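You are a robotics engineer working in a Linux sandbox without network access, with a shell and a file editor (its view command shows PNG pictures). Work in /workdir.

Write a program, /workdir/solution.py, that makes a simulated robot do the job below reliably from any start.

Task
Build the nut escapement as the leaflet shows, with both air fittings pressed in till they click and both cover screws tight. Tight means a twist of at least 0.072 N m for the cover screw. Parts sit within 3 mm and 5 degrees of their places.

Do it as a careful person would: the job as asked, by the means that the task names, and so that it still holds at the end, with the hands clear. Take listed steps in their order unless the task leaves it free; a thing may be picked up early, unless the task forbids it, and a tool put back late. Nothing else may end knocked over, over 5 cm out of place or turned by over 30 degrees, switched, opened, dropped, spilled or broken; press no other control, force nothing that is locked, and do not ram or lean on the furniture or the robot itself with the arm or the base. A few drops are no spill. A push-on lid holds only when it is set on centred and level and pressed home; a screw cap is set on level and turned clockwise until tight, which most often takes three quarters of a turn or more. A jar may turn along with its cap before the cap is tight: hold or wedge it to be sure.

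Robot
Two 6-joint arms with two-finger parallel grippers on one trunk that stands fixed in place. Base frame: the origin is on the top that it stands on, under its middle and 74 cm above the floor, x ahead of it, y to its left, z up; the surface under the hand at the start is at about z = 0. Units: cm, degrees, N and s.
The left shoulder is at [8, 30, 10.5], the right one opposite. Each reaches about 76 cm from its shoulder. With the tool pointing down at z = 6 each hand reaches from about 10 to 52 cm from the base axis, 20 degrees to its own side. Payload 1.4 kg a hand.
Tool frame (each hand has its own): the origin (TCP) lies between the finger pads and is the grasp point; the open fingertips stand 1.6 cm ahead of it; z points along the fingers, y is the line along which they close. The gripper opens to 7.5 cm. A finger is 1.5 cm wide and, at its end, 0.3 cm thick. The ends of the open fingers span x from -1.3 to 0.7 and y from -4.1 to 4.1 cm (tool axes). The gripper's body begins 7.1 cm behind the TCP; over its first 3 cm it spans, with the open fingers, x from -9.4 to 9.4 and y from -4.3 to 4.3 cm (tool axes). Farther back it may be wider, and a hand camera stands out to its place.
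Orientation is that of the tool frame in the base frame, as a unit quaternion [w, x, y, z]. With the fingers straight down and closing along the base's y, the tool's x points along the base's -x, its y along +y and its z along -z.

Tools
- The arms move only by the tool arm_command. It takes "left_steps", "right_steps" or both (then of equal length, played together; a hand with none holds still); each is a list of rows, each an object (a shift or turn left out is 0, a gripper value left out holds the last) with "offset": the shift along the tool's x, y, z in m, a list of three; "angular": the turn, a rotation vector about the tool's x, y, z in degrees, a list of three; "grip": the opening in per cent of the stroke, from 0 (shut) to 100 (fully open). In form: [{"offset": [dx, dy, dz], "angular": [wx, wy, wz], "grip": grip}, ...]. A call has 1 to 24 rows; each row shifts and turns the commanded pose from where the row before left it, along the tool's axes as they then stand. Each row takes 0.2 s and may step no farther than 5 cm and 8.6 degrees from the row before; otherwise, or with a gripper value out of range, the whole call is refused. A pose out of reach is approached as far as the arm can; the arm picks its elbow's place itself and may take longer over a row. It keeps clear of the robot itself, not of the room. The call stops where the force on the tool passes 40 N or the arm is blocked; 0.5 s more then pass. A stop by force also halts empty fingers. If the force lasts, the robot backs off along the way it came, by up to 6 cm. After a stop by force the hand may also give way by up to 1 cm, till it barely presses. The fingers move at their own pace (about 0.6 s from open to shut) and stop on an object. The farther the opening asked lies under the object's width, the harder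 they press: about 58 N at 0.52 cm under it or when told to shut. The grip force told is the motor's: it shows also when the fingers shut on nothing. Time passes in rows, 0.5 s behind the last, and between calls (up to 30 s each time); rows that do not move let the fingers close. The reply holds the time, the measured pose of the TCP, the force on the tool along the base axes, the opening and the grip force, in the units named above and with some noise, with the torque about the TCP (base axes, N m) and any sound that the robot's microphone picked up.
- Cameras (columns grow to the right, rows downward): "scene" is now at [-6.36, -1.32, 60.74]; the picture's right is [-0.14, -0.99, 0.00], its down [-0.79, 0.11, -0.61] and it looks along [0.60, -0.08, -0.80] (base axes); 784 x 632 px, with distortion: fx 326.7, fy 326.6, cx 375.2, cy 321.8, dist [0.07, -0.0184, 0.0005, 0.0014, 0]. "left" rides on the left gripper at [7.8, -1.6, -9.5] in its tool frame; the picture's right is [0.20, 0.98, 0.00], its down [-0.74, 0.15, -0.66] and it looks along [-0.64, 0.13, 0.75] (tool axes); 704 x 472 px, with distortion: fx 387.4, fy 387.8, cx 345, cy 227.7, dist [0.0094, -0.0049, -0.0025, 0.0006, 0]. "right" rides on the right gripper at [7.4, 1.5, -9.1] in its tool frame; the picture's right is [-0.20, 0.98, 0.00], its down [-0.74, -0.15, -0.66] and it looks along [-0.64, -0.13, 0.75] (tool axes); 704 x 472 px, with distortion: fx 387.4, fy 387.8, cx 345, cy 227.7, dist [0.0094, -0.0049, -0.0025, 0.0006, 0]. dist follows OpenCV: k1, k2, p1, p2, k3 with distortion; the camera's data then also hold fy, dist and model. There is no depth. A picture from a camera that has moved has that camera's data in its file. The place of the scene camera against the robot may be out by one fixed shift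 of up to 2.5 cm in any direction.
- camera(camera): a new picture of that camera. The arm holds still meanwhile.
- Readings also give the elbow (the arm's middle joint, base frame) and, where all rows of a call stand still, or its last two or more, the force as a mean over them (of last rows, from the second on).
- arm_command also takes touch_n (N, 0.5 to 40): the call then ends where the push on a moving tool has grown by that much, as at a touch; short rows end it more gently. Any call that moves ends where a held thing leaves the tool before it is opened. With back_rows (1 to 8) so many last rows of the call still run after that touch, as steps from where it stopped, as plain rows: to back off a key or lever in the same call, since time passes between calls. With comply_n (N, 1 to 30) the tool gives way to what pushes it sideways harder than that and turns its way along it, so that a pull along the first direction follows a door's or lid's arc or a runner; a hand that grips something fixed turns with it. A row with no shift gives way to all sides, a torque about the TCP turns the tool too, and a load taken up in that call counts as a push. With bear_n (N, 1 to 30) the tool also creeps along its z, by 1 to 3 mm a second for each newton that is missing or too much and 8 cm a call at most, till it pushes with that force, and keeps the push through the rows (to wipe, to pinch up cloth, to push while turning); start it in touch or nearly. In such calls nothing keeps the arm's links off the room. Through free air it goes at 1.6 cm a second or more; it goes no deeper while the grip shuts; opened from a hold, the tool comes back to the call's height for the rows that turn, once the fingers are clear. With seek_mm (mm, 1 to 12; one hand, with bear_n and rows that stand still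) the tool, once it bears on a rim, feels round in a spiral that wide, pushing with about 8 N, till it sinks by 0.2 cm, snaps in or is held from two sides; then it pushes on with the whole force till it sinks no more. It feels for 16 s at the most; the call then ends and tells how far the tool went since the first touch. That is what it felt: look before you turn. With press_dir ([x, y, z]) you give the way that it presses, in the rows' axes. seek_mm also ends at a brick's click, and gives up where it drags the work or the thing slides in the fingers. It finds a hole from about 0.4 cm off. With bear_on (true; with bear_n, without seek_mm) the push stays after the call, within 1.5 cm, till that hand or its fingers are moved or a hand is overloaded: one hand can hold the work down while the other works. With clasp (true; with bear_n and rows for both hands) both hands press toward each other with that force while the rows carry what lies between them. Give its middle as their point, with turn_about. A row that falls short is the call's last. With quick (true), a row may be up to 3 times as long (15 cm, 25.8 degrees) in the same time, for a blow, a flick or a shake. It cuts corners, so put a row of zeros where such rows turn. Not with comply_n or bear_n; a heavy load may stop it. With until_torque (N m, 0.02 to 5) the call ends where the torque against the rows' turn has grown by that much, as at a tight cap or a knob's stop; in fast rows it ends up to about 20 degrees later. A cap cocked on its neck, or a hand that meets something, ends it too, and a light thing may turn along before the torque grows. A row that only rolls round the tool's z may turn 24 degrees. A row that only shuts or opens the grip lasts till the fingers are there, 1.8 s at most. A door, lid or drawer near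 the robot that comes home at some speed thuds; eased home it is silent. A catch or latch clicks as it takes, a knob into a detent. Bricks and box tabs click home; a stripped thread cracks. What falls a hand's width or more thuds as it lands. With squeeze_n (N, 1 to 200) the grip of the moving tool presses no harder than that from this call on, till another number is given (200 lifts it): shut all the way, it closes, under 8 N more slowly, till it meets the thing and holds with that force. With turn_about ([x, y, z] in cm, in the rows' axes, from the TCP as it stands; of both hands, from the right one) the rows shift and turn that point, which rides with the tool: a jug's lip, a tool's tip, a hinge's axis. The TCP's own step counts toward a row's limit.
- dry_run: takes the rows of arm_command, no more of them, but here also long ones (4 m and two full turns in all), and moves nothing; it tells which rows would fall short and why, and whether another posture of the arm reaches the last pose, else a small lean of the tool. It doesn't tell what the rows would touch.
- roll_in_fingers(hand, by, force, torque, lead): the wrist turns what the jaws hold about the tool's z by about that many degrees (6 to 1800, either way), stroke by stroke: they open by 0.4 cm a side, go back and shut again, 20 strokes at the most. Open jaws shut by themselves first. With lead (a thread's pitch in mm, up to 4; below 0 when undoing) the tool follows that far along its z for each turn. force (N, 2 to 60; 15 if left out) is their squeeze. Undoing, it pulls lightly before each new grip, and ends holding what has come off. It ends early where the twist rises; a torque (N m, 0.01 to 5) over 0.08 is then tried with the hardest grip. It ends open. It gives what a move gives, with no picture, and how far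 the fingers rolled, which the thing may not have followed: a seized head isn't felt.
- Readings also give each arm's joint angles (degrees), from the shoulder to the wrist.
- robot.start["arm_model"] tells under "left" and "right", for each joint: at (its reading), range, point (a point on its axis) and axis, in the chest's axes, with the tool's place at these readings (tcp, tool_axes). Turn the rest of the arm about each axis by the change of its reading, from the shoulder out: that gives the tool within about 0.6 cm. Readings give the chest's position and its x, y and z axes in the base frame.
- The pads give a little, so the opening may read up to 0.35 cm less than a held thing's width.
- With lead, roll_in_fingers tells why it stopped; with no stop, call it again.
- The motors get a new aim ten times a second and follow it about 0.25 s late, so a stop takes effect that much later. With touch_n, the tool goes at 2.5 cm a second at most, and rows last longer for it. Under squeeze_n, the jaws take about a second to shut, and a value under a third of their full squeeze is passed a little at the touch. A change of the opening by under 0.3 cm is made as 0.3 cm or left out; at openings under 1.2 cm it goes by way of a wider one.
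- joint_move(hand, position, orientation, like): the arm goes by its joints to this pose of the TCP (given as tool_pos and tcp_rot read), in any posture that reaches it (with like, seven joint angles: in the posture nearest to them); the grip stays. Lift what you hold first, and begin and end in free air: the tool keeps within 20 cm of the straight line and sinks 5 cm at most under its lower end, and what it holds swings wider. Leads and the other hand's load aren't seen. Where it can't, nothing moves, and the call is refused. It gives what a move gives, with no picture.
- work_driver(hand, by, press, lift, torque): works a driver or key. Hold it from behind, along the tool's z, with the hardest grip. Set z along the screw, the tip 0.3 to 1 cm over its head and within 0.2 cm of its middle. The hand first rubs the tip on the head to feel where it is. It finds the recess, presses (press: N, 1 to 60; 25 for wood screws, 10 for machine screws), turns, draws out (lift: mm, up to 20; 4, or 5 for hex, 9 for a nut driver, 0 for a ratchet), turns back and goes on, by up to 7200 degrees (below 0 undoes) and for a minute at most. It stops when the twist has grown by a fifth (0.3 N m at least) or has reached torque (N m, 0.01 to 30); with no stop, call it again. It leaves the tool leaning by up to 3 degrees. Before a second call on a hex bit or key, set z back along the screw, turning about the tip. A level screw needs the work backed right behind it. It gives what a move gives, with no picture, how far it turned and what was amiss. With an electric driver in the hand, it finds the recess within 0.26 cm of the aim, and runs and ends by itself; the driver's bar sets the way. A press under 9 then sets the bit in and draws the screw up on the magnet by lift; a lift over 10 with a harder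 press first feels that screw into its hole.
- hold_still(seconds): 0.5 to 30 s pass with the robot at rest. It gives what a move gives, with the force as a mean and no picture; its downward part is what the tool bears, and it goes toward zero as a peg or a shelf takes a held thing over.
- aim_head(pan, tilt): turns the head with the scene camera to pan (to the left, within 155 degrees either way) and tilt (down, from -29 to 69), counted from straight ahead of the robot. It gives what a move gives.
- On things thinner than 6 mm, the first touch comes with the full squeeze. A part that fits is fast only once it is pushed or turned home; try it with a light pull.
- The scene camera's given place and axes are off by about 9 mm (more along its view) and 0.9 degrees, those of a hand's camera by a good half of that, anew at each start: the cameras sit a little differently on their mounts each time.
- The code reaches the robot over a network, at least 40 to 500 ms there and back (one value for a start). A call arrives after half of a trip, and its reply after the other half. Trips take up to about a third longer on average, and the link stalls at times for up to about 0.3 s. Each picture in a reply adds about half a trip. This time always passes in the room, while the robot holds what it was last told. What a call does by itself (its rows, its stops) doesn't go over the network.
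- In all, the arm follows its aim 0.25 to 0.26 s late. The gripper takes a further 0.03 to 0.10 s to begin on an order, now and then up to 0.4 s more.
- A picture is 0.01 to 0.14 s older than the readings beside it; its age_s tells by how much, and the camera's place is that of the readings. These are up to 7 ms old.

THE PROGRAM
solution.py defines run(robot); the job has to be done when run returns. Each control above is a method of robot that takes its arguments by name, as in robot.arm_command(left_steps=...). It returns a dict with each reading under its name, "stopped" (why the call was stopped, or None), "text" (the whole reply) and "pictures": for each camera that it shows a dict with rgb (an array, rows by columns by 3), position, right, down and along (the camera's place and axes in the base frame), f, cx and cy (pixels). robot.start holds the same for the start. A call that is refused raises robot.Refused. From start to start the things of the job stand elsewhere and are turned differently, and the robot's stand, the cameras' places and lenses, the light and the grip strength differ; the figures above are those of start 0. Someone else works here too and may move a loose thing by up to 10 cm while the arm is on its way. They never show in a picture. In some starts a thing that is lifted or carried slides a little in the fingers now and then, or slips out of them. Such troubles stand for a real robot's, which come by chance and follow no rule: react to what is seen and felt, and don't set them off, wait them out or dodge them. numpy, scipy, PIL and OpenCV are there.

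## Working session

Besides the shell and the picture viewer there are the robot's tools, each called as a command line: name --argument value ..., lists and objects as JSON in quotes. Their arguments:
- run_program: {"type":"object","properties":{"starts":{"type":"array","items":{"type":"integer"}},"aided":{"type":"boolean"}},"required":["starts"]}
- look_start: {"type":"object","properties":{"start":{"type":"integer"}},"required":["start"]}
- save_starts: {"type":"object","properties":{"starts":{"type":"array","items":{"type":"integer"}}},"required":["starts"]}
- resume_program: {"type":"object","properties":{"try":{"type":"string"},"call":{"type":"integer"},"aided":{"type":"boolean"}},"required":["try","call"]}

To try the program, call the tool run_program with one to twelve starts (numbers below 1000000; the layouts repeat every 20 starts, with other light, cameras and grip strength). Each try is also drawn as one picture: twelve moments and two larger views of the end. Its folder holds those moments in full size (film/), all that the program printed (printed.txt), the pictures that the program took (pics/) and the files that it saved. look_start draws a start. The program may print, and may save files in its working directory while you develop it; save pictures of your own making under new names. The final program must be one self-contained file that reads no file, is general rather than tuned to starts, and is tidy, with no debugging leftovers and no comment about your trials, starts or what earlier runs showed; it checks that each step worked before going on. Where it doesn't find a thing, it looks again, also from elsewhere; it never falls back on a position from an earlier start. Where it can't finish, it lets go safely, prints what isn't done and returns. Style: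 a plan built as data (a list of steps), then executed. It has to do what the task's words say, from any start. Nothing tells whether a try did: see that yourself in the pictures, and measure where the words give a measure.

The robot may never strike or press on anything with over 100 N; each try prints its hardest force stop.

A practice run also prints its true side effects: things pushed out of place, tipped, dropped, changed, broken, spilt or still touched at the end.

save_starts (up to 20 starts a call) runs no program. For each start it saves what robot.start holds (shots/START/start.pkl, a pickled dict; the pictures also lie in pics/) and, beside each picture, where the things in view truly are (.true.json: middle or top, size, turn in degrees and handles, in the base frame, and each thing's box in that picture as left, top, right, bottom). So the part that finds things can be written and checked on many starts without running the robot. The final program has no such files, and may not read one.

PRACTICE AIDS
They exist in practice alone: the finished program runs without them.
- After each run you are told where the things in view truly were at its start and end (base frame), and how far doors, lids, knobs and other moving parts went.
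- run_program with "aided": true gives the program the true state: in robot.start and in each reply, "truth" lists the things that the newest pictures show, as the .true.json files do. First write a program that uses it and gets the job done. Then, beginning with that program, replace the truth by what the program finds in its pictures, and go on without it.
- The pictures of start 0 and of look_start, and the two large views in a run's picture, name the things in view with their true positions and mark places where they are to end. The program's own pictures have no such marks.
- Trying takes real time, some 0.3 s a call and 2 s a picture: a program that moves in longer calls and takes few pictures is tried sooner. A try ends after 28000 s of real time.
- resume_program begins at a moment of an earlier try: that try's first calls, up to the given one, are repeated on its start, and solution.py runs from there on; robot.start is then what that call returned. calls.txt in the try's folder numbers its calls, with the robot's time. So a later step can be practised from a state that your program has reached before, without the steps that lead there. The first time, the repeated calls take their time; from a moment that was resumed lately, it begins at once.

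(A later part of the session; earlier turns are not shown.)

```bash
cd /workdir/dev; cat g_work.py
```

```text
from f_plan import *


# ---------------------------------------------------------------------------
# Looking, picking up and putting down
# ---------------------------------------------------------------------------

class Setback(Exception):
    """Something didn't work out, and the step has to be tried again."""


class Held:
    """A thing in the fingers; 'pose' is told in the tool frame."""

    FIRM = spread_of(0.08, 0.03, 0.06, 0.5, 1.5, 0.5)
    SLID = spread_of(0.5, 0.04, 0.4, 0.8, 10.0, 0.8)

    def __init__(self, thing, grip, held_pose):
        self.thing, self.grip, self.pose, self.settled = thing, grip, held_pose, held_pose

    def measure(self, shot):
        view, back = View(shot.picture, self.thing.shape, shot.screens[:1]), inverse(shot.arm.camera)
        from_pads = shift(*-PAD) @ self.settled
        rolling = spread_of(0, 0, 0, 0, 0, 8.0 * (self.thing.period <= 60))
        match = best_fit([view], back @ self.settled, carried(self.FIRM, from_pads) + rolling)
        if match.support < 0.88:
            slid = best_fit([view], back @ self.settled, carried(self.SLID, from_pads) + rolling, 10)
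            if slid.support > max(match.support + 0.04 + 5 / max(slid.count, 1), 0.6):
                match, self.settled = slid, shot.arm.camera @ slid.seen
        self.pose = shot.arm.camera @ match.seen
        shot.screens[1] = (self.thing.shape, match.seen)
        return view, match


class Worker:
    def __init__(self, robot):
        self.robot, self.world = robot, World(robot)
        self.planner, self.arms = Planner(self.world), self.world.arms

    def look(self, arm=None):
        name = arm.side if arm else "scene"
        picture = self.robot.camera(camera=name)["pictures"][name]
        if arm:
            arm.read_picture(picture)
        return Shot(picture, self.world.mats[name], self.world.errors, self.arms, arm)

    def insist(self, arm, done):
        if arm.held and arm.opening < arm.held.grip.width - 0.55:
            raise Setback(f"the {arm.held.thing.name} slipped out of the fingers")
        if not done:
            raise Setback(f"the {arm.side} arm was stopped")

    def rise(self, arm, opening=None):
        """Lifts the hand straight up till it is over all things."""
        room, here = Room(self.world, arm), arm.true_pose()
        height = room.height - apply(here, room.outline())[:, 2].min()
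        if height > 0.5:
            self.insist(arm, arm.glide(raised(here, min(height, 3.0)), 1.0))
            if height > 3.5:
                self.insist(arm, arm.travel([room.hover(arm.true_pose())], opening))

    def go(self, arm, links, opening=None):
        """Takes the hand over all things to a hovering pose, with the other arm out of the way."""
        for each in sorted(self.arms, key=lambda each: each is arm):
            goal = links if each is arm else PARKED * (each.outward, 1, 1, 1, 1, 1)
            if np.abs(each.links() - goal).max() > 3.0:
                self.rise(each)
                way = Room(self.world, each).way(each.links(), goal)
                self.insist(each, each.travel(way, opening if each is arm else None))

    def park(self):
        self.go(self.arms[0], PARKED)

    def look_at(self, point, distance, arms=None, roll=0.0, slant=0.0):
        """A picture of that point by the arm that has the best view of it, or None."""
        options = [(*Room(self.world, arm).viewpoint(point, distance, roll, slant), arm) for arm in arms or self.arms]
        links, _, arm = min(options, key=lambda option: option[1])
        if links is None:
            return None
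        self.go(arm, links, STROKE)
        if arm.opening < STROKE - 0.2:
            arm.grip(STROKE)
        return self.look(arm)

    # -- Getting to know the robot and the table ------------------------------

    def calibrate_camera(self, arm):
        """Finds where the hand's camera truly sits from how it sees the fingers."""
        views, expected = [], inverse(arm.camera)
        poses = [(0, 5, 95, 60, 0, 0), PARKED, (30, 0, 100, 55, 0, 40), PARKED]
        for links, opening in zip(poses, (STROKE, 2.5, 5.0, 1.5)):
            self.insist(arm, arm.travel([np.multiply(links, (arm.outward, 1, 1, 1, 1, 1))], opening))
            views.append(View(self.look(arm).picture, fingers_shape(round(arm.opening, 2))))
            if links is PARKED:
                match = best_fit(views, expected, carried(spread_of(0.35, 0.35, 0.9, 0.6, 0.6, 0.6), expected), 12)
                if match.support > 0.75:
                    break
        if match.support < 0.55:
            raise Setback(f"the {arm.side} camera doesn't show the fingers")
        arm.camera = inverse(match.seen)

    def scene_shots(self):
        """Pictures of the table with the arms out of the way: as the head stands, then turned aside."""
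        self.park()
        for pan in (None, 30.0, -30.0):
            if pan is not None:
                self.robot.aim_head(pan=pan, tilt=55.0)
            shot = self.look()
            self.world.map_table(shot)
            yield shot

    def find_base(self):
        world = self.world
        world.base.pose = None
        for shot in self.scene_shots():
            sighting = world.search(shot, world.base, world.on_table, [UPRIGHT])
            if sighting and sighting.score > 0.8:
                world.anchor_base(sighting)
                leaflet = world.things["leaflet"]
                world.find(shot, [leaflet])
                for arm, (roll, slant) in itertools.product(self.arms, ((-70, 0), (0, 60), (70, 0))):
                    near = self.look_at(world.base.middle, 23.0, [arm], roll, slant)
                    if near:
                        world.locate_base(near)
                leaflet.pose = None
                return shot
        raise Setback("the base is nowhere to be seen")

    def survey(self):
        for arm in self.arms:
            self.calibrate_camera(arm)
        self.world.find(self.find_base(), self.world.missing())
        self.sweep([thing for thing in self.world.missing() if thing.name != "leaflet"], 4)

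    def sweep(self, wanted, most):
        """Takes the hands' cameras to the least known parts of the table till the wanted things have turned up."""
        for point in self.world.blank_spots()[:most]:
            if all(thing.pose is not None for thing in wanted):
                break
            shot = self.look_at(point, 28.0)
            if shot:
                self.world.review(shot, wanted[0] if len(wanted) == 1 else None)

    def find(self, thing):
        """Makes sure that the thing's place is known."""
        world = self.world
        if thing.pose is None and thing.last_spot is not None:
            for roll in (0, 70):
                shot = thing.pose is None and self.look_at(thing.last_spot, 26.0, roll=roll)
                if shot:
                    world.review(shot, thing)
        if thing.pose is None:
            for other in world.known(world.base):
                other.pose = other.pose if other.confirmed or other.fitted else None
            for shot in self.scene_shots():
                world.find(shot, world.missing(), thing)
                if thing.pose is not None:
                    break
        self.sweep([thing], 12)
        if thing.pose is None:
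            raise Setback(f"the {thing.name} is nowhere to be seen")

    # -- Picking up -----------------------------------------------------------

    def take(self, thing, seats, rise):
        """Looks at the thing from close by and picks it up. Returns the spot for it on the table, if it needs one."""
        grasp = None
        for _ in range(5):
            self.find(thing)
            planned, before = grasp, thing.pose
            grasp, spot, final = self.planner.next_move(thing, seats, rise)
            if grasp is None and not thing.confirmed:
                shot = self.look_at(thing.middle, 20.0)
                if shot:
                    self.world.review(shot, thing)
                continue
            if grasp is None:
                raise Setback(f"no grasp fits the {thing.name} where it lies")
            arm = grasp.arm
            hover = Room(self.world, arm).hover(thing.guess() @ grasp.tool)
            if planned and thing.confirmed and planned.arm is arm and np.abs(hover - arm.links())[:5].max() < 15:
                self.go(arm, hover, STROKE)
                self.close_on(thing, grasp)
                return None if final else spot
            self.go(arm, hover, STROKE)
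            self.world.review(self.look(arm), thing)
        raise Setback(f"the {thing.name} doesn't stay put")

    def close_on(self, thing, grasp):
        arm, world = grasp.arm, self.world
        goal = thing.guess() @ grasp.tool
        opening = min(grasp.grip.width + PICK_GAP, STROKE)
        if Room(world, arm).ease(goal, opening)[0] < 1.0:
            opening = grasp.grip.width + RELEASE_GAP
        above = apply(thing.pose, thing.shape.corners)[:, 2].max() + 0.8 - apply(goal, TIP_CORNERS)[:, 2].min()
        self.insist(arm, arm.glide(raised(goal, above), opening=min(opening + 1.5, STROKE)))
        world.check(self.look(arm), thing)
        if thing.pose is None or norm(thing.pose[:3, 3] - (goal @ inverse(grasp.tool))[:3, 3]) > 1.0:
            raise Setback(f"the {thing.name} has moved")
        placed = thing.nearest_turn(goal @ inverse(grasp.tool))
        goal = placed @ grasp.tool
        self.insist(arm, arm.glide(raised(goal, above - 0.4), opening=opening))
        arm.trim(raised(goal, above - 0.4), PAD, np.array([0.1, 0.1, 0.3, 1.5, 1.5, 1.5]), 3)
        self.insist(arm, arm.glide(raised(goal, 0.05), 0.6))
        arm.trim(goal, PAD, np.array([0.08, 0.08, 0.06, 1.2, 1.2, 1.2]), 4)
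        before = inverse(arm.true_pose()) @ placed
        arm.grip(0.0)
        arm.grip(0.0)
        if not -0.5 < arm.opening - grasp.grip.width < 0.25:
            raise Setback(f"the fingers missed the {thing.name}")
        point, axis = apply(before, grasp.grip.point), before[:3, :3] @ grasp.grip.axis
        squared = shift(point[0], 0, point[2]) @ pose(matrix=swing(axis, np.sign(axis[1]) * Y)) @ shift(*-point) @ before
        arm.held = Held(thing, grasp.grip, squared @ grasp.grip.settling)
        thing.forget()
        arm.change_load()

    # -- Putting down ---------------------------------------------------------

    def carry(self, arm, placed):
        """Brings the held thing to that pose, which is in free air."""
        goal = placed @ inverse(arm.held.pose)
        self.rise(arm)
        try:
            self.go(arm, Room(self.world, arm).hover(goal))
            self.insist(arm, arm.glide(goal))
        finally:
            arm.held.thing.last_spot = arm.true_pose()[:3, 3] * (1, 1, 0)

    def let_go(self, arm):
        held = arm.held
        held.thing.pose, held.thing.stance = arm.true_pose() @ held.pose, None
        arm.held = None
        arm.grip(min(held.grip.width + RELEASE_GAP, STROKE))
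        arm.change_load()
        self.rise(arm)

    def set_down(self, arm, spot):
        thing = arm.held.thing
        self.carry(arm, raised(spot, 1.5))
        shot = self.look(arm)
        arm.held.measure(shot)
        goal = spot @ inverse(arm.held.pose)
        self.insist(arm, arm.glide(raised(goal, 0.3), 0.7))
        self.insist(arm, arm.glide(raised(goal, -0.2), 0.3, free=False))
        self.let_go(arm)
        thing.pose, thing.stance, thing.confirmed = spot, thing.stance_of(spot), False

    def fetch(self, step):
        """Picks the thing up, by way of the table if need be, in a grasp that can take it to its seat."""
        thing = self.world.things[step.thing]
        for _ in range(4):
            spot = self.take(thing, self.seats(step), step.entry + 0.8)
            arm = next(arm for arm in self.arms if arm.held)
            if spot is None:
                return arm
            self.set_down(arm, spot)
        raise Setback(f"no grasp takes the {thing.name} to its seat")

    def seats(self, step):
        """The poses in which the thing is in its place."""
        world, period = self.world, self.world.things[step.thing].period
        host = world.base.pose @ world.things[step.host].on_base if step.host else world.base.pose
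        return np.array([host @ flat(*step.seat, yaw) for yaw in range(0, 360, period if period > 60 else 15)])

    def sight_seat(self, arm, step, index):
        """Measures the held thing and its seat in one picture."""
        shot = self.look(arm)
        arm.held.measure(shot)
        if not self.world.locate_base(shot):
            raise Setback("the base isn't where it was")
        if step.host:
            self.world.locate_fitted(shot, self.world.things[step.host])
        return self.seats(step)[index]

    def height_over(self, arm, seat):
        return (arm.true_pose() @ arm.held.pose)[2, 3] - seat[2, 3]

    def enter(self, arm, step):
        """Starts the held thing onto its pins or into its hole. Returns its seat."""
        held, seats = arm.held, self.seats(step)
        grasp = Grasp(arm, held.grip, inverse(held.pose), 0.0)
        seat = self.planner.seat_cost(Room(self.world, arm), held.thing, grasp, seats, step.entry + 0.8)[1]
        index = int(np.abs(seats - seat).sum(axis=(1, 2)).argmin())
        across = unit((seat @ grasp.tool)[:3, 1] * (1, 1, 0))
        along = np.cross(across, Z) * (1 if (seat @ grasp.tool)[:3, 2] @ np.cross(across, Z) > 0 else -1)
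        leaning = rotation(np.cross(Z, along) * step.lean)

        def placed(height, aside, tipped=leaning):
            return pose(seat[:3, 3] + aside + (step.entry + height) * Z, tipped @ seat[:3, :3])

        self.carry(arm, placed(1.0, 0.0))
        tolerance = np.array([step.slack, step.slack, 0.12, 0.8, 0.8, math.degrees(step.slack / held.thing.shape.radius) + 0.1])
        for attempt, offset in enumerate(PECKS):
            aside = 2 * step.slack * np.array(offset) @ (along, across) + self.world.base.pose[:3, :3] @ step.aside
            for look in range(3 if attempt % 4 == 0 else 1):
                if attempt % 4 == 0:
                    seat = self.sight_seat(arm, step, index)
                meeting = arm.links_for(placed(0.01 * step.lean - 0.05, aside - 0.015 * step.lean * along) @ inverse(held.pose))
                point = held.pose[:3, 3]
                sinking = -np.eye(6)[1] / joint_effects(arm.shoulder, meeting, apply(tool_pose(arm.shoulder, meeting), point))[2, 1]
                ready = arm.true_pose(meeting - 0.35 * sinking)
                far = norm(arm.miss(ready, point)[:3])
                if far > 0.4:
                    self.insist(arm, arm.glide(raised(ready, 0.08), 0.5))
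                arm.trim(ready, point, tolerance, 6)
                self.insist(arm, True)
                if look and far < 0.2:
                    break
            start = arm.links()
            self.insist(arm, arm.follow([start + sinking * drop for drop in np.linspace(0.15, 0.9, 5)], rest=2)[0])
            if step.lean:
                self.height_over(arm, seat)
                self.insist(arm, arm.glide(placed(-0.5, aside + 0.25 * along) @ inverse(held.pose), 0.1, free=False))
                self.height_over(arm, seat)
                self.insist(arm, arm.glide(placed(-0.9, aside, np.eye(3)) @ inverse(held.pose), 0.5, free=False))
            if self.height_over(arm, seat) < step.entry - (0.45 if step.lean else 0.3):
                return seat
            self.insist(arm, arm.follow([arm.links() - 0.5 * sinking] * bool(step.lean) + [start], rest=2)[0])
        raise Setback(f"the {step.thing} doesn't go in")

    def lower(self, arm, seat, slack=0.15):
        """Takes the held thing down to its seat, rocking it where it binds."""
        goal = seat @ inverse(arm.held.pose)
        self.insist(arm, arm.glide(raised(goal, -0.12), 0.35, free=False))
        for push in (0.4, 0.9, 1.5):
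            if self.height_over(arm, seat) < slack:
                return True
            middle = arm.links_near(raised(goal, -push))
            rocking = [middle + (0, 0, 0, 1.5 * math.cos(angle), 1.5 * math.sin(angle), 0) for angle in np.arange(12) * np.pi / 3]
            self.insist(arm, arm.follow(rocking + [middle])[0])
        return self.height_over(arm, seat) < slack

    def confirm(self, arm, step):
        """Lets go and looks whether the thing sits in its place."""
        thing = arm.held.thing
        self.let_go(arm)
        arm.grip(STROKE)
        shot = self.look(arm)
        self.world.locate_base(shot)
        if not self.world.sits(shot, thing, self.seats(step)):
            raise Setback(f"the {step.thing} doesn't sit in its place")

    def seated(self, step):
        """Looks whether a thing that was lost or let go near its seat has ended in it."""
        thing, seats = self.world.things[step.thing], self.seats(step)
        spot = thing.last_spot if thing.pose is None else thing.middle
        shot = spot is not None and norm((spot - seats[0, :3, 3])[:2]) < 5 and self.look_at(seats[0, :3, 3], 18.0)
        return bool(shot) and self.world.locate_base(shot) and self.world.sits(shot, thing, seats)

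    # -- The steps --------------------------------------------------------------

    def put_on(self, step):
        if self.world.things[step.thing].fitted:
            return
        arm = self.fetch(step)
        self.lower(arm, self.enter(arm, step))
        self.confirm(arm, step)

    def slide_in(self, step):
        """Lowers the thing along the side of its channel, well off the stop, and then slides it up against that."""
        arm = self.fetch(step)
        seat = self.enter(arm, step)
        axes = self.world.base.pose[:3, :3]
        self.lower(arm, shift(*axes @ (0.2, 0.4, 0)) @ seat)
        self.insist(arm, arm.glide(shift(*axes @ (0.05, -0.4, 0.03)) @ seat @ inverse(arm.held.pose), 0.15, free=False))
        self.height_over(arm, seat)
        self.confirm(arm, step)

    def press_in(self, step):
        """Stands a fitting in its hole, grips it anew from above and presses till it clicks."""
        thing, spent = self.world.things[step.thing], []
        if not thing.fitted:
            arm = self.fetch(step)
            self.enter(arm, step)
            self.confirm(arm, step)
        for _ in range(3):
            grasp = self.planner.from_above(thing, round_grips(1.9, 1.15), spent)
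            if grasp is None:
                raise Setback(f"no upright grasp fits the {thing.name}")
            arm = grasp.arm
            self.go(arm, Room(self.world, arm).hover(thing.pose @ grasp.tool))
            self.close_on(thing, grasp)
            spent.append(arm.true_pose()[:3, 1])
            clicked = self.press(arm)
            self.confirm(arm, step)
            if clicked:
                return
        raise Setback(f"the {thing.name} doesn't click")

    def press(self, arm):
        """Presses the held thing straight down, harder and harder, till it clicks. Tells whether it did."""
        start, give, arm.heard = arm.links(), arm.give(arm.held.pose[:3, 3], -Z), ""
        goal = arm.true_pose()
        for low, high in itertools.pairwise((0, 8, 14, 18, 22, 26, 31)):
            self.insist(arm, arm.follow([start + force * give for force in np.linspace(low, high, 4)[1:]], rest=2)[0])
            log("press", high, arm.miss(goal, PAD), arm.force)
            if "snap" in arm.heard:
                break
        self.insist(arm, arm.follow([start + force * give for force in np.linspace(high, 2.0, 5)[1:]])[0])
        return "snap" in arm.heard

    def screw_in(self, step):
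        arm = self.fetch(step)
        thing, seat = arm.held.thing, self.enter(arm, step)
        self.lower(arm, raised(seat, 0.9))
        held = arm.held
        for _ in range(4):
            reply = arm.call("roll_in_fingers", hand=arm.side, by=1400, force=15, torque=0.1, lead=0.8)
            self.height_over(arm, seat)
            arm.held = None
            self.look(arm)
            arm.held = held
            log("truth", [t for t in DBG["truth"] if "screw" in t["name"]], arm.opening)
        self.confirm(arm, step)

    def recover(self):
        """After a setback: sets down what is held, and gets the hands clear."""
        for arm in self.arms:
            if arm.held and arm.opening < arm.held.grip.width - 0.55:
                arm.held.thing.last_spot = arm.true_pose()[:3, 3] * (1, 1, 0)
                arm.held = None
                arm.change_load()
            if arm.held:
                self.let_go(arm)
            arm.grip(min(arm.opening + 0.8, STROKE))
            self.rise(arm)


PECKS = [(0, 0), (0, 0), (1, 0), (-1, 0), (0, 0), (0, 1), (0, -1), (2, 0), (-2, 0), (1, 1), (-1, -1), (1, -1), (-1, 1)]
```

```bash
cd /workdir/dev; cat f_plan.py h_run.py
```

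```text
from e_world import *


# ---------------------------------------------------------------------------
# Room for the hand: ways through the air, viewpoints and grasps
# ---------------------------------------------------------------------------

FINGERTIP = 1.47
PAD = np.array([0.12, 0.0, FINGERTIP - 0.55])
TIP_CORNERS = np.array([(0.72, 0.0, FINGERTIP), (-0.46, 0.0, FINGERTIP)])
TIP_ROOM = 0.1
PICK_GAP, RELEASE_GAP = 1.0, 0.6
PARKED = np.array([52.0, -20.0, 118.0, 60.0, 0.0, 0.0])
SHOULDER = Shape().rod((0, 0, 0), (0, 0, 17), 5.5, "dark")
MAST = Shape().rod((-4, 0, 0), (-4, 0, 4), 6.0, "dark").rod((-4, 0, 0), (-5, 0, 60), 3.0, "dark")


@functools.lru_cache(maxsize=None)
def hand_points(opening):
    """Points of the hand, and the room that each of them needs."""
    points = np.vstack([np.vstack([block.corners, block.skin(0.25 - 0.11 * block.corners[:, 2].mean())[0]])
                        for block in hand_shape(opening).blocks])
    return points, 0.08 + 0.065 * (FINGERTIP - points[:, 2])


def raised(tools, height):
    return shift(z=height) @ tools


class Room:
    """What stands in the way of one arm."""

    def __init__(self, world, arm):
        self.arm = arm
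        self.tall = [(MAST, np.eye(4))] + [(SHOULDER, shift(*other.shoulder[:2])) for other in world.arms]
        self.things = world.known()
        self.tall += [(thing.shape, thing.pose) for thing in self.things if thing.name == "leaflet"]
        self.height = 1.3 + max([5.1] + [apply(thing.pose, thing.shape.corners)[:, 2].max()
                                         for thing in self.things if thing.name != "leaflet"])

    def ease(self, tool, opening, moved=None, moved_to=None):
        """How many times the room it needs the hand has, at the fingertips and farther up."""
        local, needs = hand_points(round(opening, 1))
        points = apply(tool, local)
        gaps = points[:, 2].copy()
        for shape, placed in self.tall + [(thing.shape, moved_to if thing is moved else thing.pose) for thing in self.things]:
            near = np.linalg.norm(points - apply(placed, shape.middle), axis=1) < shape.radius + 3
            if near.any():
                gaps[near] = np.minimum(gaps[near], shape.gap(apply(inverse(placed), points[near])))
        return (gaps / needs).min(), (gaps / needs)[needs > 0.4].min()

    def outline(self):
        """The corners of the hand and of what it holds."""
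        corners = hand_shape(round(self.arm.opening, 1)).corners
        held = self.arm.held
        return np.vstack([corners, apply(held.pose, held.thing.shape.corners)]) if held else corners

    def airy(self, tool, points):
        return all(shape.gap(apply(inverse(where) @ tool, points)).min() > 3.0 for shape, where in self.tall)

    def hover(self, tool):
        """Link angles that hold the tool over all things, as like that pose as the arm and the room allow."""
        corners, points = self.outline(), np.vstack([self.outline(), hand_points(STROKE)[0][::5]])
        outward = unit((tool[:3, 3] - self.arm.shoulder) * (1, 1, 0))
        for back in (0, 2, -2, 4, -4, 7, -7, 10, 15, 20):
            tools = np.array([pose(tool[:3, 3] - back * outward, rotation(np.cross(outward, Z) * lean) @ tool[:3, :3])
                              for lean in range(0, 60, 3)])
            tools[:, 2, 3] += np.maximum(self.height - (tools[:, 2, :3] @ corners.T).min(axis=1) - tools[:, 2, 3], 0)
            links = self.arm.links_for(tools)
            links[:, 5] = np.clip(links[:, 5], JOINT_LOW[5] + 2, JOINT_HIGH[5] - 2)
            for index in np.flatnonzero(joint_margin(links) > 1.5)[:1]:
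                if self.airy(tools[index], points):
                    return links[index]
        return PARKED * (self.arm.outward, 1, 1, 1, 1, 1)

    def way(self, start, goal):
        """Link angles on a way over all things from one hovering pose to another."""
        count = 1 + int(np.abs(goal - start)[:5].max() / 10)
        return [self.hover(self.arm.true_pose(links)) for links in np.linspace(start, goal, count + 1)[1:-1]] + [goal]

    def viewpoint(self, point, distance, roll=0.0, slant=0.0):
        """Link angles from which the camera has the point in view beside the fingers, and how poor that view is."""
        arm, options = self.arm, []
        azimuth = math.degrees(math.atan2(*(point - arm.shoulder)[1::-1]))
        for lean, spin, farther in itertools.product((-20, -10, 0, 10, 20, 30), (0, 35, -35, 70, -70), (0.8, 1, 1.25, 1.6, 2)):
            facing = turn(Z, azimuth) @ turn(Y, 180 - lean) @ turn(Z, wrap(roll + spin))
            sight = (facing @ arm.camera)[:3, :3] @ unit((0, -0.17, 1))
            tool = shift(*(point - farther * distance * sight - (facing @ arm.camera)[:3, 3])) @ facing
            links = arm.links_for(tool)
            if joint_margin(links) > 2 and links[2] < 135 and apply(tool, self.outline())[:, 2].min() > self.height:
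                options.append((abs(angle_between(sight, -Z) - slant) / 30 + abs(spin) / 70 + 3 * abs(math.log(farther)), len(options), tool))
        for cost, _, tool in sorted(options):
            if self.airy(tool, hand_points(STROKE)[0]):
                return arm.links_for(tool), cost
        return None, math.inf


class Grip:
    """Where the pads meet a thing, the direction in which they close, the width between them and how the thing
    moves as they do, all in its own frame."""

    def __init__(self, point, axis, width, cost=0.0, settling=UPRIGHT):
        self.point, self.axis, self.width = np.array(point, float), np.array(axis, float), width
        self.cost, self.settling = cost, settling


def round_grips(height, width):
    return [Grip((0, 0, height), rotation(Z * angle) @ X, width) for angle in range(0, 180, 15)]


ONTO_EDGE = shift(z=2.4) @ turn(X, 2) @ shift(z=-2.4) @ turn(Z, 30)
GRIPS = {"plate": [Grip((0, 0, 0.4), Y, 4.8)],
         "rail": [Grip((0, 0, 0.5), Y, 1.5), Grip((2, 0, 0.5), Y, 1.5, 1.0), Grip((-2, 0, 0.5), Y, 1.5, 1.0)],
         "cover": [Grip((0, 0, 0.4), Y, 4.8), Grip((2, 0, 0.4), Y, 4.8, 0.7), Grip((-2, 0, 0.4), Y, 4.8, 1.0)],
         "guide": [Grip((0, 0, 0.9), X, 2.0), Grip((0, 0, 0.9), Y, 6.0, 1.0)],
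         "shuttle": [Grip((0, 0.36, 2.5), X, 2.4), Grip((0, 0.36, 2.75), X, 2.4, 1.0), Grip((0, -1.1, 1.9), Y, 4.4, 1.5)],
         "cylinder": [Grip((0, -0.2, 1.7), X, 3.0)],
         "sensor": round_grips(4.0, 1.36),
         "screw": round_grips(3.65, 0.88),
         "fitting": [Grip((0, 0, height), X, 1.28, 3 * abs(height - 1.6), ONTO_EDGE) for height in (1.6, 1.3, 1.9)]
         + [Grip((aside, 0, 1.35), Z, 2.7, 1.0 + abs(aside)) for aside in (0, 0.35, -0.35)]}


class Grasp:
    """One arm's hold on a thing: 'tool' is the pose of the tool in the thing's frame."""

    def __init__(self, arm, grip, tool, cost):
        self.arm, self.grip, self.tool, self.cost = arm, grip, tool, cost

    def strain(self, placed, rise):
        """The cost of the joint limits for a thing placed so, and for lifting it from there."""
        links = [self.arm.links_for(raised(placed @ self.tool, height)) for height in (0.0, rise)]
        margin = np.minimum(joint_margin(links[0]), joint_margin(links[1]) + 2.0)
        return np.where(margin > 3.5, 8.0 / np.maximum(margin, 1.0) + np.maximum(links[0][..., 2] - 128, 0) / 8, math.inf)


def grasps_of(thing, arm, placed, grips=None):
    """The grasps on a thing that lies so: its grips, each with the tool tipped and leaning by various angles."""
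    up, floor = placed[2, :3], apply(placed, thing.shape.corners)[:, 2].min()
    for grip, way, tip, lean in itertools.product(grips or GRIPS[thing.name.split()[-1]], (1, -1), (0, 10, -10, 20, -20, 30, -30, 40, -40),
                                                  (0, 12, -12)):
        if abs(grip.axis @ up) > 0.5:
            continue
        down = unit(grip.axis * (grip.axis @ up) - up)
        axes = np.array([np.cross(way * grip.axis, down), way * grip.axis, down]).T @ rotation(X * lean) @ rotation(Y * tip)
        tool = pose(grip.point - axes @ PAD, axes)
        spread = (grip.width + PICK_GAP) / 2 * abs(math.sin(math.radians(lean)))
        lowest = apply(placed @ tool, TIP_CORNERS)[:, 2].min() - spread
        if tilt_of(placed) < 3 or tilt_of(placed) > 80:
            tool[:3, 3] += up * max(floor + TIP_ROOM - lowest, 0.0)
        if spread < 0.5:
            yield Grasp(arm, grip, tool, grip.cost + (tip / 28) ** 2 + abs(lean) / 3), lean == 0


class Planner:
    def __init__(self, world):
        self.world = world

    def crowding(self, room, thing, grasp, placed, gap):
        tips, body = room.ease(placed @ grasp.tool, min(grasp.grip.width + gap, STROKE), thing, placed)
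        return 2.0 / body if tips >= 1.0 else math.inf

    def pick_cost(self, room, thing, grasp, placed):
        cost = grasp.cost + grasp.strain(placed, 2.5)
        if cost == math.inf:
            return cost
        roomy = self.crowding(room, thing, grasp, placed, PICK_GAP)
        return cost + (roomy if roomy < math.inf else 2.0 + self.crowding(room, thing, grasp, placed, RELEASE_GAP))

    def seat_cost(self, room, thing, grasp, seats, rise):
        """The cost of the best of the seats for that grasp, and that seat."""
        tools = seats @ grasp.tool
        sight = (tools @ grasp.arm.camera)[:, 2, 2]
        costs = grasp.strain(seats, rise) + 6.0 * np.maximum(sight + 0.6, 0)
        options = [(costs[index] + self.crowding(room, thing, grasp, seats[index], RELEASE_GAP), index)
                   for index in np.argsort(costs)[:6] if costs[index] < math.inf]
        cost, index = min(options, default=(math.inf, 0))
        return cost, seats[index]

    def next_move(self, thing, seats, rise):
        """A grasp and where it takes the thing: to one of the seats, or else to a spot on the table that leads there."""
        rooms = {arm: Room(self.world, arm) for arm in self.world.arms}
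        placed = thing.guess()
        starts = [(self.pick_cost(rooms[arm], thing, grasp, placed), grasp, square)
                  for arm in rooms for grasp, square in grasps_of(thing, arm, placed)]
        starts = sorted((start for start in starts if start[0] < math.inf), key=lambda start: start[0])
        best = (math.inf, None, None)
        for cost, grasp, square in starts:
            if square and cost < best[0]:
                more, seat = self.seat_cost(rooms[grasp.arm], thing, grasp, seats, rise)
                best = min(best, (cost + more, grasp, seat), key=lambda move: move[0])
        if best[0] > 7.0:
            staged = self.staging(rooms, thing, [start[:2] for start in starts[:8]], seats, rise)
            if staged[0] < best[0]:
                return staged[1], staged[2], False
        return best[1], best[2], True

    def from_above(self, thing, grips, spent):
        """The grasp on a standing thing that can press hardest on it; it closes another way than the spent ones."""
        placed, options = thing.pose, []
        for arm in self.world.arms:
            room = Room(self.world, arm)
            for grasp, square in grasps_of(thing, arm, placed, grips):
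                cost = grasp.cost + grasp.strain(placed, 2.5) if square and grasp.cost < 0.6 else math.inf
                if cost < math.inf:
                    links = arm.links_for(placed @ grasp.tool)
                    levers = joint_effects(arm.shoulder, links, apply(tool_pose(arm.shoulder, links), PAD))[2]
                    cost += 3 * norm(levers / STIFFNESS) + sum(4 * (axis @ placed[:3, :3] @ grasp.grip.axis) ** 2 for axis in spent)
                    options.append((cost, len(options), room, grasp))
        for _, _, room, grasp in sorted(options):
            if self.crowding(room, thing, grasp, placed, PICK_GAP) < math.inf:
                return grasp
        return None

    def staging(self, rooms, thing, starts, seats, rise):
        """The cost, first grasp and spot for taking a thing to its seat by way of the table."""
        stance = thing.stance if thing.stance is not None and tilt_of(thing.stance) > 80 else UPRIGHT
        if not starts or (thing.shape.radius > 2 and thing.name.endswith("screw") and stance is UPRIGHT):
            return math.inf, None, None
        stance = shift(*(-apply(stance, thing.shape.middle) * (1, 1, 0))) @ stance
        ends = [(grasp.cost + self.seat_cost(rooms[arm], thing, grasp, seats, rise)[0], grasp)
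                for arm in rooms for grasp, square in grasps_of(thing, arm, stance) if square]
        ends = sorted((end for end in ends if end[0] < math.inf), key=lambda end: end[0])[:8]
        space = cv2.distanceTransform(np.pad(self.world.bare, 1).astype(np.uint8), cv2.DIST_L2, 5)[1:-1:2, 1:-1:2]
        spots, space = TABLE[::2, ::2][space > thing.shape.radius + 2], space[space > thing.shape.radius + 2]
        if not ends or not len(spots):
            return math.inf, None, None
        poses = np.repeat([[turn(Z, yaw) @ stance for yaw in range(0, 360, 20)]], len(spots), axis=0)
        poses[:, :, :3, 3] += spots[:, None]
        costs = (5.0 / (space - thing.shape.radius) + np.linalg.norm(spots - thing.middle, axis=1) / 40)[:, None]
        first, second = (np.array([cost + grasp.strain(poses, 2.5) for cost, grasp in options]) for options in (starts, ends))
        costs = costs + first.min(axis=0) + second.min(axis=0)
        best = (math.inf, None, None)
        for index in zip(*np.unravel_index(np.argsort(costs, axis=None)[:300], costs.shape)):
            cost = costs[index]
            if cost + 1.0 < best[0]:
                grasps = [options[table[:, index[0], index[1]].argmin()][1] for options, table in ((starts, first), (ends, second))]
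                cost += sum(self.crowding(rooms[grasp.arm], thing, grasp, poses[index], PICK_GAP) for grasp in grasps)
                best = min(best, (cost, grasps[0], poses[index]), key=lambda move: move[0])
        return best
from g_work import *


# ---------------------------------------------------------------------------
# The plan
# ---------------------------------------------------------------------------

class Step:
    """'seat' is the thing's place on its host (the base, if none is named), and 'entry' how far above that it first
    meets pins or a hole. 'slack' is how exactly it is to be aimed, and 'aside' how far off the seat."""

    def __init__(self, skill, thing, seat, entry, slack, host=None, aside=(0, 0, 0), lean=0.0):
        self.skill, self.thing, self.seat, self.entry, self.slack = skill, thing, seat, entry, slack
        self.host, self.aside, self.lean = host, np.array(aside, float), lean


PLAN = [Step(Worker.put_on, "plate", (-2.75, -3.25, 1.8), 2.5, 0.05),
        Step(Worker.put_on, "first rail", (-2.75, -4.9, 2.6), 1.7, 0.05),
        Step(Worker.put_on, "second rail", (-2.75, -1.6, 2.6), 1.7, 0.05),
        Step(Worker.put_on, "guide", (6.8, -2.45, 1.8), 1.4, 0.05),
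        Step(Worker.slide_in, "shuttle", (4.5, -2.0, 1.8), 1.8, 0.035, aside=(0.04, 0.3, 0)),
        Step(Worker.put_on, "cylinder", (4.5, 4.75, 1.8), 1.2, 0.05),
        Step(Worker.press_in, "first fitting", (0, -1.3, 2.0), 0.8, 0.06, host="cylinder", lean=11.0),
        Step(Worker.press_in, "second fitting", (0, 1.3, 2.0), 0.8, 0.06, host="cylinder", lean=11.0),
        Step(Worker.put_on, "cover", (-2.75, -3.25, 3.6), 0.85, 0.05, aside=(-0.06, 0, 0)),
        Step(Worker.screw_in, "first screw", (0, -1.65, -2.7), 3.5, 0.035, host="cover"),
        Step(Worker.screw_in, "second screw", (0, 1.65, -2.7), 3.5, 0.035, host="cover"),
        Step(Worker.put_on, "sensor", (2.6, 0, 0.1), 1.7, 0.035, host="cover")]
ATTEMPTS = 2


def carry_out(worker, step):
    for _ in range(ATTEMPTS):
        try:
            step.skill(worker, step)
            return True
        except Setback as setback:
            print(f"Setback: {setback}.")
            worker.recover()
            worker.seated(step)
    return False


def run(robot):
    worker = Worker(robot)
    worker.survey()
    for index, step in enumerate(PLAN):
        if not carry_out(worker, step):
            print("Not done: " + ", ".join(later.thing for later in PLAN[index:]) + ".")
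            break
    worker.park()
```

```bash
cd /workdir/dev; cat d_arm.py a_geom.py
```

```text
from a_geom import *


# ---------------------------------------------------------------------------
# The arms: joint angles are azimuth, shoulder, elbow, pitch, side and roll
# ---------------------------------------------------------------------------

SHOULDER_REACH, UPPER_ARM, FOREARM, WRIST_LINK, FOREARM_BEND = 2.0, 26.4, 25.22, 7.4, 13.78
WRIST_TO_TCP = np.array([4.4, 0.0, 16.63])
JOINT_LOW = np.array([-125.0, -45.0, 28.0, -86.0, -80.0, -116.0])
JOINT_HIGH = np.array([125.0, 110.0, 150.0, 86.5, 80.0, 116.0])
STROKE = 7.5
AZIMUTH_PLAY = 0.2
FRICTION_LAG = np.array([0.35, 0.85, 0.9, 0.65, 0.5, 0.55])
STIFFNESS = np.array([1.4, 1.4, 1.4, 0.175, 0.175, 0.175])
ROW_SHIFT, ROW_TURN, ROWS_PER_CALL = 4.5, 8.0, 24


def link_frames(shoulder, q):
    """The frame of each joint and, last, that of the TCP."""
    steps = (shift(*shoulder) @ turn(Z, q[0]),
             shift(SHOULDER_REACH) @ turn(Y, q[1]),
             shift(z=UPPER_ARM) @ turn(Y, q[2] - FOREARM_BEND),
             shift(z=FOREARM) @ turn(Y, q[3] + FOREARM_BEND),
             shift(z=WRIST_LINK) @ turn(X, q[4]),
             turn(Z, q[5]),
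             shift(*WRIST_TO_TCP))
    return list(itertools.accumulate(steps, np.matmul))


def tool_pose(shoulder, q):
    return link_frames(shoulder, q)[-1]


def joint_angles(shoulder, tool):
    """The joint angles for one tool pose or an array of them; out of reach, the elbow comes out straight."""
    axes = tool[..., :3, :3]
    wrist = tool[..., :3, 3] - axes @ WRIST_TO_TCP - shoulder
    azimuth = np.arctan2(wrist[..., 1], wrist[..., 0])
    cos, sin = np.cos(azimuth)[..., None], np.sin(azimuth)[..., None]
    outward = cos * axes[..., 0, :] + sin * axes[..., 1, :]
    across = cos * axes[..., 1, :] - sin * axes[..., 0, :]
    pitch = np.arctan2(outward[..., 2], axes[..., 2, 2]) % (2 * np.pi)
    reach = np.hypot(wrist[..., 0], wrist[..., 1]) - SHOULDER_REACH - WRIST_LINK * np.sin(pitch)
    height = wrist[..., 2] - WRIST_LINK * np.cos(pitch)
    bend = np.arccos(np.clip((reach ** 2 + height ** 2 - UPPER_ARM ** 2 - FOREARM ** 2)
                             / (2 * UPPER_ARM * FOREARM), -1.0, 1.0))
    lean = np.arctan2(reach, height) - np.arctan2(FOREARM * np.sin(bend), UPPER_ARM + FOREARM * np.cos(bend))
    elbow = bend + math.radians(FOREARM_BEND)
    return np.degrees(np.stack([azimuth, lean, elbow, pitch - lean - elbow,
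                                -np.arcsin(np.clip(across[..., 2], -1.0, 1.0)),
                                np.arctan2(across[..., 0], across[..., 1])], axis=-1))


def joint_margin(q):
    return np.minimum(q - JOINT_LOW, JOINT_HIGH - q).min(axis=-1)


def joint_effects(shoulder, q, point):
    """What a degree at each joint does to a point on the tool (cm) and to its orientation (degrees)."""
    frames = link_frames(shoulder, q)
    axes = np.array([frame[:3, column] for frame, column in zip(frames, (2, 1, 1, 1, 0, 2))])
    levers = point - np.array([frame[:3, 3] for frame in frames[:6]])
    return np.vstack([np.radians(np.cross(axes, levers)).T, axes.T])


class Arm:
    """One arm. 'joints' is where the motors are and 'aim' where they are told to be."""

    def __init__(self, robot, side, errors):
        self.robot, self.side, self.errors = robot, side, errors
        points = np.array(robot.start["arm_model"][side]["point"]) + robot.start["chest position"]
        self.shoulder = np.array([points[0, 0], points[0, 1], points[1, 2]])
        self.outward = 1.0 if side == "left" else -1.0
        self.joints, self.play = None, 0.0
        self.read(robot.start)
        self.aim, self.aim_known = self.joints.copy(), False
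        self.lag = np.c_[np.zeros(6), FRICTION_LAG]
        self.lag_spread = np.array([np.diag([0.3, 0.25 * friction]) ** 2 for friction in FRICTION_LAG])
        self.camera = self.stated_camera = inverse(self.reading) @ stated_pose(robot.start["pictures"][side])
        self.held, self.heard = None, ""

    def read(self, reply):
        w, x, y, z = reply[self.side + "_tcp_rot"]
        self.reading = pose(reply[self.side + "_tool_pos"], Rotation.from_quat([x, y, z, w]).as_matrix())
        joints = joint_angles(self.shoulder, self.reading)
        told = np.delete(reply[self.side + "_joint angles"], 2) - 90.0 * np.eye(6)[4]
        told[[0, 4, 5]] *= -self.outward
        sharpness = joint_effects(self.shoulder, joints, self.reading[:3, 3]) * np.array([[4.0]] * 3 + [[1.0]] * 3)
        joints += np.linalg.solve(sharpness.T @ sharpness + np.eye(6), told - joints)
        self.note(joints)
        self.reply, self.opening = reply, reply[self.side + "_opening"]
        self.force = np.array(reply[self.side + "_wrist_force"])

    def read_picture(self, picture):
        """The arm may have crept since the last reply, and the camera's data tell where to."""
        self.reading = stated_pose(picture) @ inverse(self.stated_camera)
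        self.note(joint_angles(self.shoulder, self.reading))

    def note(self, joints):
        if self.joints is not None:
            self.play = float(np.clip(self.play + self.joints[0] - joints[0], -AZIMUTH_PLAY, AZIMUTH_PLAY))
            self.errors.drift(self.side, joints - self.joints)
        self.joints = joints

    def links(self):
        return self.joints + self.play * np.eye(6)[0]

    def true_pose(self, links=None, errors=None):
        lasting, passing, mount, hand = (self.errors.values if errors is None else errors)[ERRORS[self.side]].reshape(4, 6)
        q = (self.links() if links is None else links) + lasting + passing
        return shift(*self.shoulder) @ from_twist(mount) @ tool_pose(np.zeros(3), q) @ from_twist(hand)

    def links_for(self, tool):
        lasting, passing, mount, hand = self.errors.values[ERRORS[self.side]].reshape(4, 6)
        plain = inverse(shift(*self.shoulder) @ from_twist(mount)) @ tool @ inverse(from_twist(hand))
        return joint_angles(np.zeros(3), plain) - lasting - passing

    def links_near(self, tool):
        """Link angles for that place of the TCP, with the tool leaning outward as far as the wrist needs it."""
        sideways = np.cross(unit((tool[:3, 3] - self.shoulder) * (1, 1, 0)), Z)
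        for _ in range(8):
            links = self.links_for(tool)
            excess = max(links[3] - JOINT_HIGH[3], JOINT_LOW[2] - links[2]) + 1.5
            if excess < 0.3:
                break
            tool = pose(tool[:3, 3], rotation(sideways * min(0.4 * excess, 6.0)) @ tool[:3, :3])
        return np.clip(links, JOINT_LOW, JOINT_HIGH)

    def give(self, point, force):
        """By how much the joints yield when a point on the tool pushes with that force."""
        return math.degrees(0.01) * force @ joint_effects(self.shoulder, self.joints, apply(self.reading, point))[:3] / STIFFNESS

    def call(self, control, **arguments):
        reply = getattr(self.robot, control)(**arguments)
        self.read(reply)
        self.heard += reply["text"]
        if reply["stopped"] or control != "arm_command":
            self.aim, self.aim_known = self.joints.copy(), False
        return reply

    def jump(self, aim):
        """Sets the aim outright; rows only count on from the last one."""
        aim = np.clip(aim, JOINT_LOW, JOINT_HIGH)
        goal = tool_pose(self.shoulder, aim)
        x, y, z, w = Rotation.from_matrix(goal[:3, :3]).as_quat()
        try:
            reply = self.call("joint_move", hand=self.side, position=goal[:3, 3].tolist(), orientation=[w, x, y, z])
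        except self.robot.Refused:
            self.aim, self.aim_known = self.joints.copy(), False
            return
        if not reply["stopped"]:
            self.aim, self.aim_known = aim, True

    def send(self, aims, opening=None, **options):
        """Plays the aims, a row each or more where a step is too long. False if the robot stopped short."""
        rows, last = [], tool_pose(self.shoulder, self.aim)
        aims = np.clip(aims, JOINT_LOW - 1.0, JOINT_HIGH + 1.0)
        for aim in aims:
            goal = tool_pose(self.shoulder, aim)
            whole = twist_of(inverse(last) @ goal)
            count = max(1, math.ceil(norm(whole[:3]) / (ROW_SHIFT + 0.4)), math.ceil(norm(whole[3:]) / (ROW_TURN + 0.5)))
            for index in range(count):
                following = between(last, goal, 1.0 / (count - index))
                step = np.round(twist_of(inverse(last) @ following), 7)
                rows.append({"offset": (step[:3] / 100).tolist(), "angular": step[3:].tolist()})
                last = following
        if opening is not None:
            rows[0]["grip"] = float(np.clip(100 * opening / STROKE, 0, 100))
        self.aim = aims[-1]
        for first in range(0, len(rows), ROWS_PER_CALL):
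            steps = {self.side + "_steps": rows[first:first + ROWS_PER_CALL]}
            if self.call("arm_command", **steps, **options)["stopped"]:
                return False
        return True

    def grip(self, opening, **options):
        return self.send([self.aim] * 2, opening, **options)

    def follow(self, path, opening=None, rest=1):
        """Takes the links along a path, each motor aimed ahead by what friction and play take up."""
        aims, links, lead, play = [], self.links(), self.aim - self.joints, self.play
        start, way = self.joints, np.zeros(6)
        for following in path:
            moving = np.abs(following - links) > 0.015
            way = np.where(moving, np.sign(following - links), way)
            lead = np.where(moving, self.lag[:, 0] + way * self.lag[:, 1], lead)
            play = -AZIMUTH_PLAY * way[0] if moving[0] else play
            links = np.where(moving, following, links)
            aims.append(links + lead - play * np.eye(6)[0])
        return self.send(aims + aims[-1:] * rest, opening), way * (np.abs(self.joints - start) > 0.12)

    def learn_lag(self, way, noise):
        """Each joint rests short of its aim by a sag under load plus or minus its friction; both are filtered."""
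        self.lag_spread += np.diag([0.5 * noise, 0.1 * noise]) ** 2
        for joint in np.flatnonzero(way):
            row, spread = np.array([1.0, way[joint]]), self.lag_spread[joint]
            gain = spread @ row / (row @ spread @ row + noise ** 2)
            self.lag[joint] += gain * np.clip(self.aim[joint] - self.joints[joint] - row @ self.lag[joint], -1.5, 1.5)
            self.lag_spread[joint] = spread - np.outer(gain, row @ spread)
        self.lag[:, 1] = np.clip(self.lag[:, 1], 0.4 * FRICTION_LAG, 2.0 * FRICTION_LAG)

    def change_load(self):
        self.lag[:, 0] = 0.0
        self.lag_spread[:, 0, 0] += 0.6 ** 2

    def travel(self, corners, opening=None):
        """Goes through free air from one set of link angles to the next."""
        path, last = [], self.links()
        for corner in corners:
            frames = [tool_pose(self.shoulder, last + (corner - last) * share) for share in np.linspace(0, 1, 5)]
            steps = np.array([twist_of(inverse(a) @ b) for a, b in zip(frames, frames[1:])])
            count = math.ceil(4 * max(np.linalg.norm(steps[:, :3], axis=1).max() / ROW_SHIFT,
                                      np.linalg.norm(steps[:, 3:], axis=1).max() / ROW_TURN, 0.01))
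            path += list(np.linspace(last, corner, count + 1)[1:])
            last = corner
        if not self.aim_known:
            self.jump(self.joints)
        done, way = self.follow(path, opening)
        if done and np.abs(self.links() - last).max() > 3.5:
            self.jump(last)
        elif done:
            self.learn_lag(way, 0.25)
        return done

    def glide(self, goal, step=1.5, opening=None, free=True):
        """Takes the tool straight to a pose; 'free' tells that it touches nothing there."""
        start = self.true_pose()
        whole = twist_of(inverse(start) @ goal)
        count = max(1, math.ceil(norm(whole[:3]) / step), math.ceil(norm(whole[3:]) / (3 * step)))
        path = [self.links_near(between(start, goal, (index + 1) / count)) for index in range(count)]
        done, way = self.follow(path, opening)
        if done and free:
            self.learn_lag(way, 0.15)
        return done

    def miss(self, goal, point):
        """How far a point on the tool, and the tool's orientation, are from where the goal has them."""
        here = self.true_pose()
        return np.r_[apply(goal, point) - apply(here, point), rotation_vector(goal @ inverse(here))]

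    def trim(self, goal, point, tolerance, tries=5):
        """Brings the tool to a pose within the tolerances, moving as few joints as will do."""
        for _ in range(tries):
            miss = self.miss(goal, point) / tolerance
            if np.abs(miss).max() < 1.0:
                return True
            effects = joint_effects(self.shoulder, self.links(), apply(self.reading, point)) / tolerance[:, None]
            options = []
            for chosen in itertools.product((0.0, 1.0), repeat=6):
                used = effects * chosen
                step = np.linalg.solve(used.T @ used + 0.05 * np.eye(6), used.T @ miss)
                unsure = (used ** 2).sum(axis=0) @ np.array([0.1, 0.07, 0.07, 0.05, 0.05, 0.05]) ** 2
                options.append((((miss - used @ step) ** 2).sum() + 0.5 * unsure + 0.02 * sum(chosen), tuple(step)))
            step = np.array(min(options[1:])[1])
            before = self.joints
            done, way = self.follow([self.links() + step], rest=2)
            if not done:
                return False
            self.learn_lag(way, 0.08)
            stuck = (np.abs(step) > 0.03) & (way == 0) & (np.abs(self.joints - before) < 0.4 * np.abs(step))
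            self.lag += 0.05 * stuck[:, None] * np.c_[np.sign(step), np.ones(6)]
        return np.abs(self.miss(goal, point) / tolerance).max() < 1.0


def stated_pose(picture):
    axes = np.array([picture["right"], picture["down"], picture["along"]]).T
    return pose(picture["position"], Rotation.from_matrix(axes).as_matrix())


# ---------------------------------------------------------------------------
# What the readings and the cameras' data get wrong, learnt from the pictures
# ---------------------------------------------------------------------------

ERRORS = {"left": slice(0, 24), "right": slice(24, 48), "scene": slice(48, 54), "base": slice(54, 57)}
PASSING_SPREAD = [0.1, 0.08, 0.1, 0.2, 0.2, 0.3]
ARM_SPREAD = ([1.2, 0.7, 0.7, 2.0, 2.0, 2.0] + PASSING_SPREAD + [0.4, 0.5, 0.15, 0.6, 0.5, 0.4]
              + [0.06, 0.06, 0.15, 0.4, 0.3, 0.4])


class Errors:
    """A Kalman filter over the scene camera's offset, the base's place and, for each arm, the lasting and the
    passing offsets of its joints and those of its mount and its hand."""

    def __init__(self):
        self.values = np.zeros(57)
        self.spread = np.diag(np.square(ARM_SPREAD * 2 + [1.8] * 3 + [0.9] * 3 + [4.0, 4.0, 5.0]))

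    def loosen(self, name, amounts):
        index = ERRORS[name].start + np.arange(len(amounts))
        self.spread[index, index] += np.square(amounts)

    def drift(self, side, motion):
        share, kept = math.exp(-(0.2 + norm(motion)) / 20), np.ones(len(self.values))
        kept[ERRORS[side]][6:12] = share
        self.values, self.spread = self.values * kept, self.spread * np.outer(kept, kept)
        self.loosen(side, np.r_[0.003 * np.sqrt(np.abs(motion)), math.sqrt(1 - share ** 2) * np.array(PASSING_SPREAD)])

    def slopes(self, predict):
        """How a predicted pose depends on each error."""
        back, steps = inverse(predict(self.values)), 0.01 * np.eye(len(self.values))
        return np.array([twist_of(back @ predict(self.values + step)) / 0.01 for step in steps]).T

    def update(self, slopes, prior, change, posterior):
        """A large correction leaves some doubt behind, since the slopes hold for small ones only."""
        gain = self.spread @ slopes.T @ np.linalg.inv(prior)
        self.values = self.values + gain @ change
        self.spread = self.spread - gain @ (prior - posterior) @ gain.T + np.diag(np.square(0.1 * gain @ change))
import functools
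import itertools
import math

import cv2
import numpy as np
from scipy.ndimage import maximum_filter
from scipy.spatial import ConvexHull
from scipy.spatial.transform import Rotation


# ---------------------------------------------------------------------------
# Poses: 4 x 4 matrices, lengths in cm, angles in degrees
# ---------------------------------------------------------------------------

X, Y, Z = np.eye(3)


def unit(v):
    v = np.asarray(v, float)
    return v / np.maximum(np.linalg.norm(v, axis=-1, keepdims=True), 1e-12)


def norm(v):
    return float(np.linalg.norm(v))


def wrap(angle):
    return (angle + 180.0) % 360.0 - 180.0


def rotation(vector):
    return cv2.Rodrigues(np.radians(np.asarray(vector, float)))[0]


def rotation_vector(matrix):
    return Rotation.from_matrix(matrix[:3, :3]).as_rotvec(degrees=True)


def pose(position=(0, 0, 0), matrix=None):
    result = np.eye(4)
    result[:3, 3] = position
    if matrix is not None:
        result[:3, :3] = matrix
    return result


def shift(x=0.0, y=0.0, z=0.0):
    return pose((x, y, z))


def turn(axis, angle):
    return pose(matrix=rotation(np.asarray(axis, float) * angle))


def flat(x, y, z=0.0, yaw=0.0):
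    return shift(x, y, z) @ turn(Z, yaw)


def inverse(p):
    return pose(-p[:3, :3].T @ p[:3, 3], p[:3, :3].T)


def apply(p, points):
    return np.asarray(points, float) @ p[:3, :3].T + p[:3, 3]


def twist_of(p):
    return np.r_[p[:3, 3], rotation_vector(p)]


def from_twist(twist):
    return pose(twist[:3], rotation(twist[3:]))


def yaw_of(p):
    return math.degrees(math.atan2(p[1, 0] - p[0, 1], p[0, 0] + p[1, 1]))


def angle_between(a, b):
    return math.degrees(math.acos(np.clip(unit(a) @ unit(b), -1.0, 1.0)))


def tilt_of(p):
    return angle_between(p[:3, 2], Z)


def swing(a, b):
    """The smallest rotation that takes direction a to direction b."""
    return rotation(unit(np.cross(a, b) + 1e-12) * angle_between(a, b))


def between(a, b, share):
    step = rotation_vector(a[:3, :3].T @ b[:3, :3])
    return pose(a[:3, 3] + share * (b[:3, 3] - a[:3, 3]), a[:3, :3] @ rotation(share * step))
```

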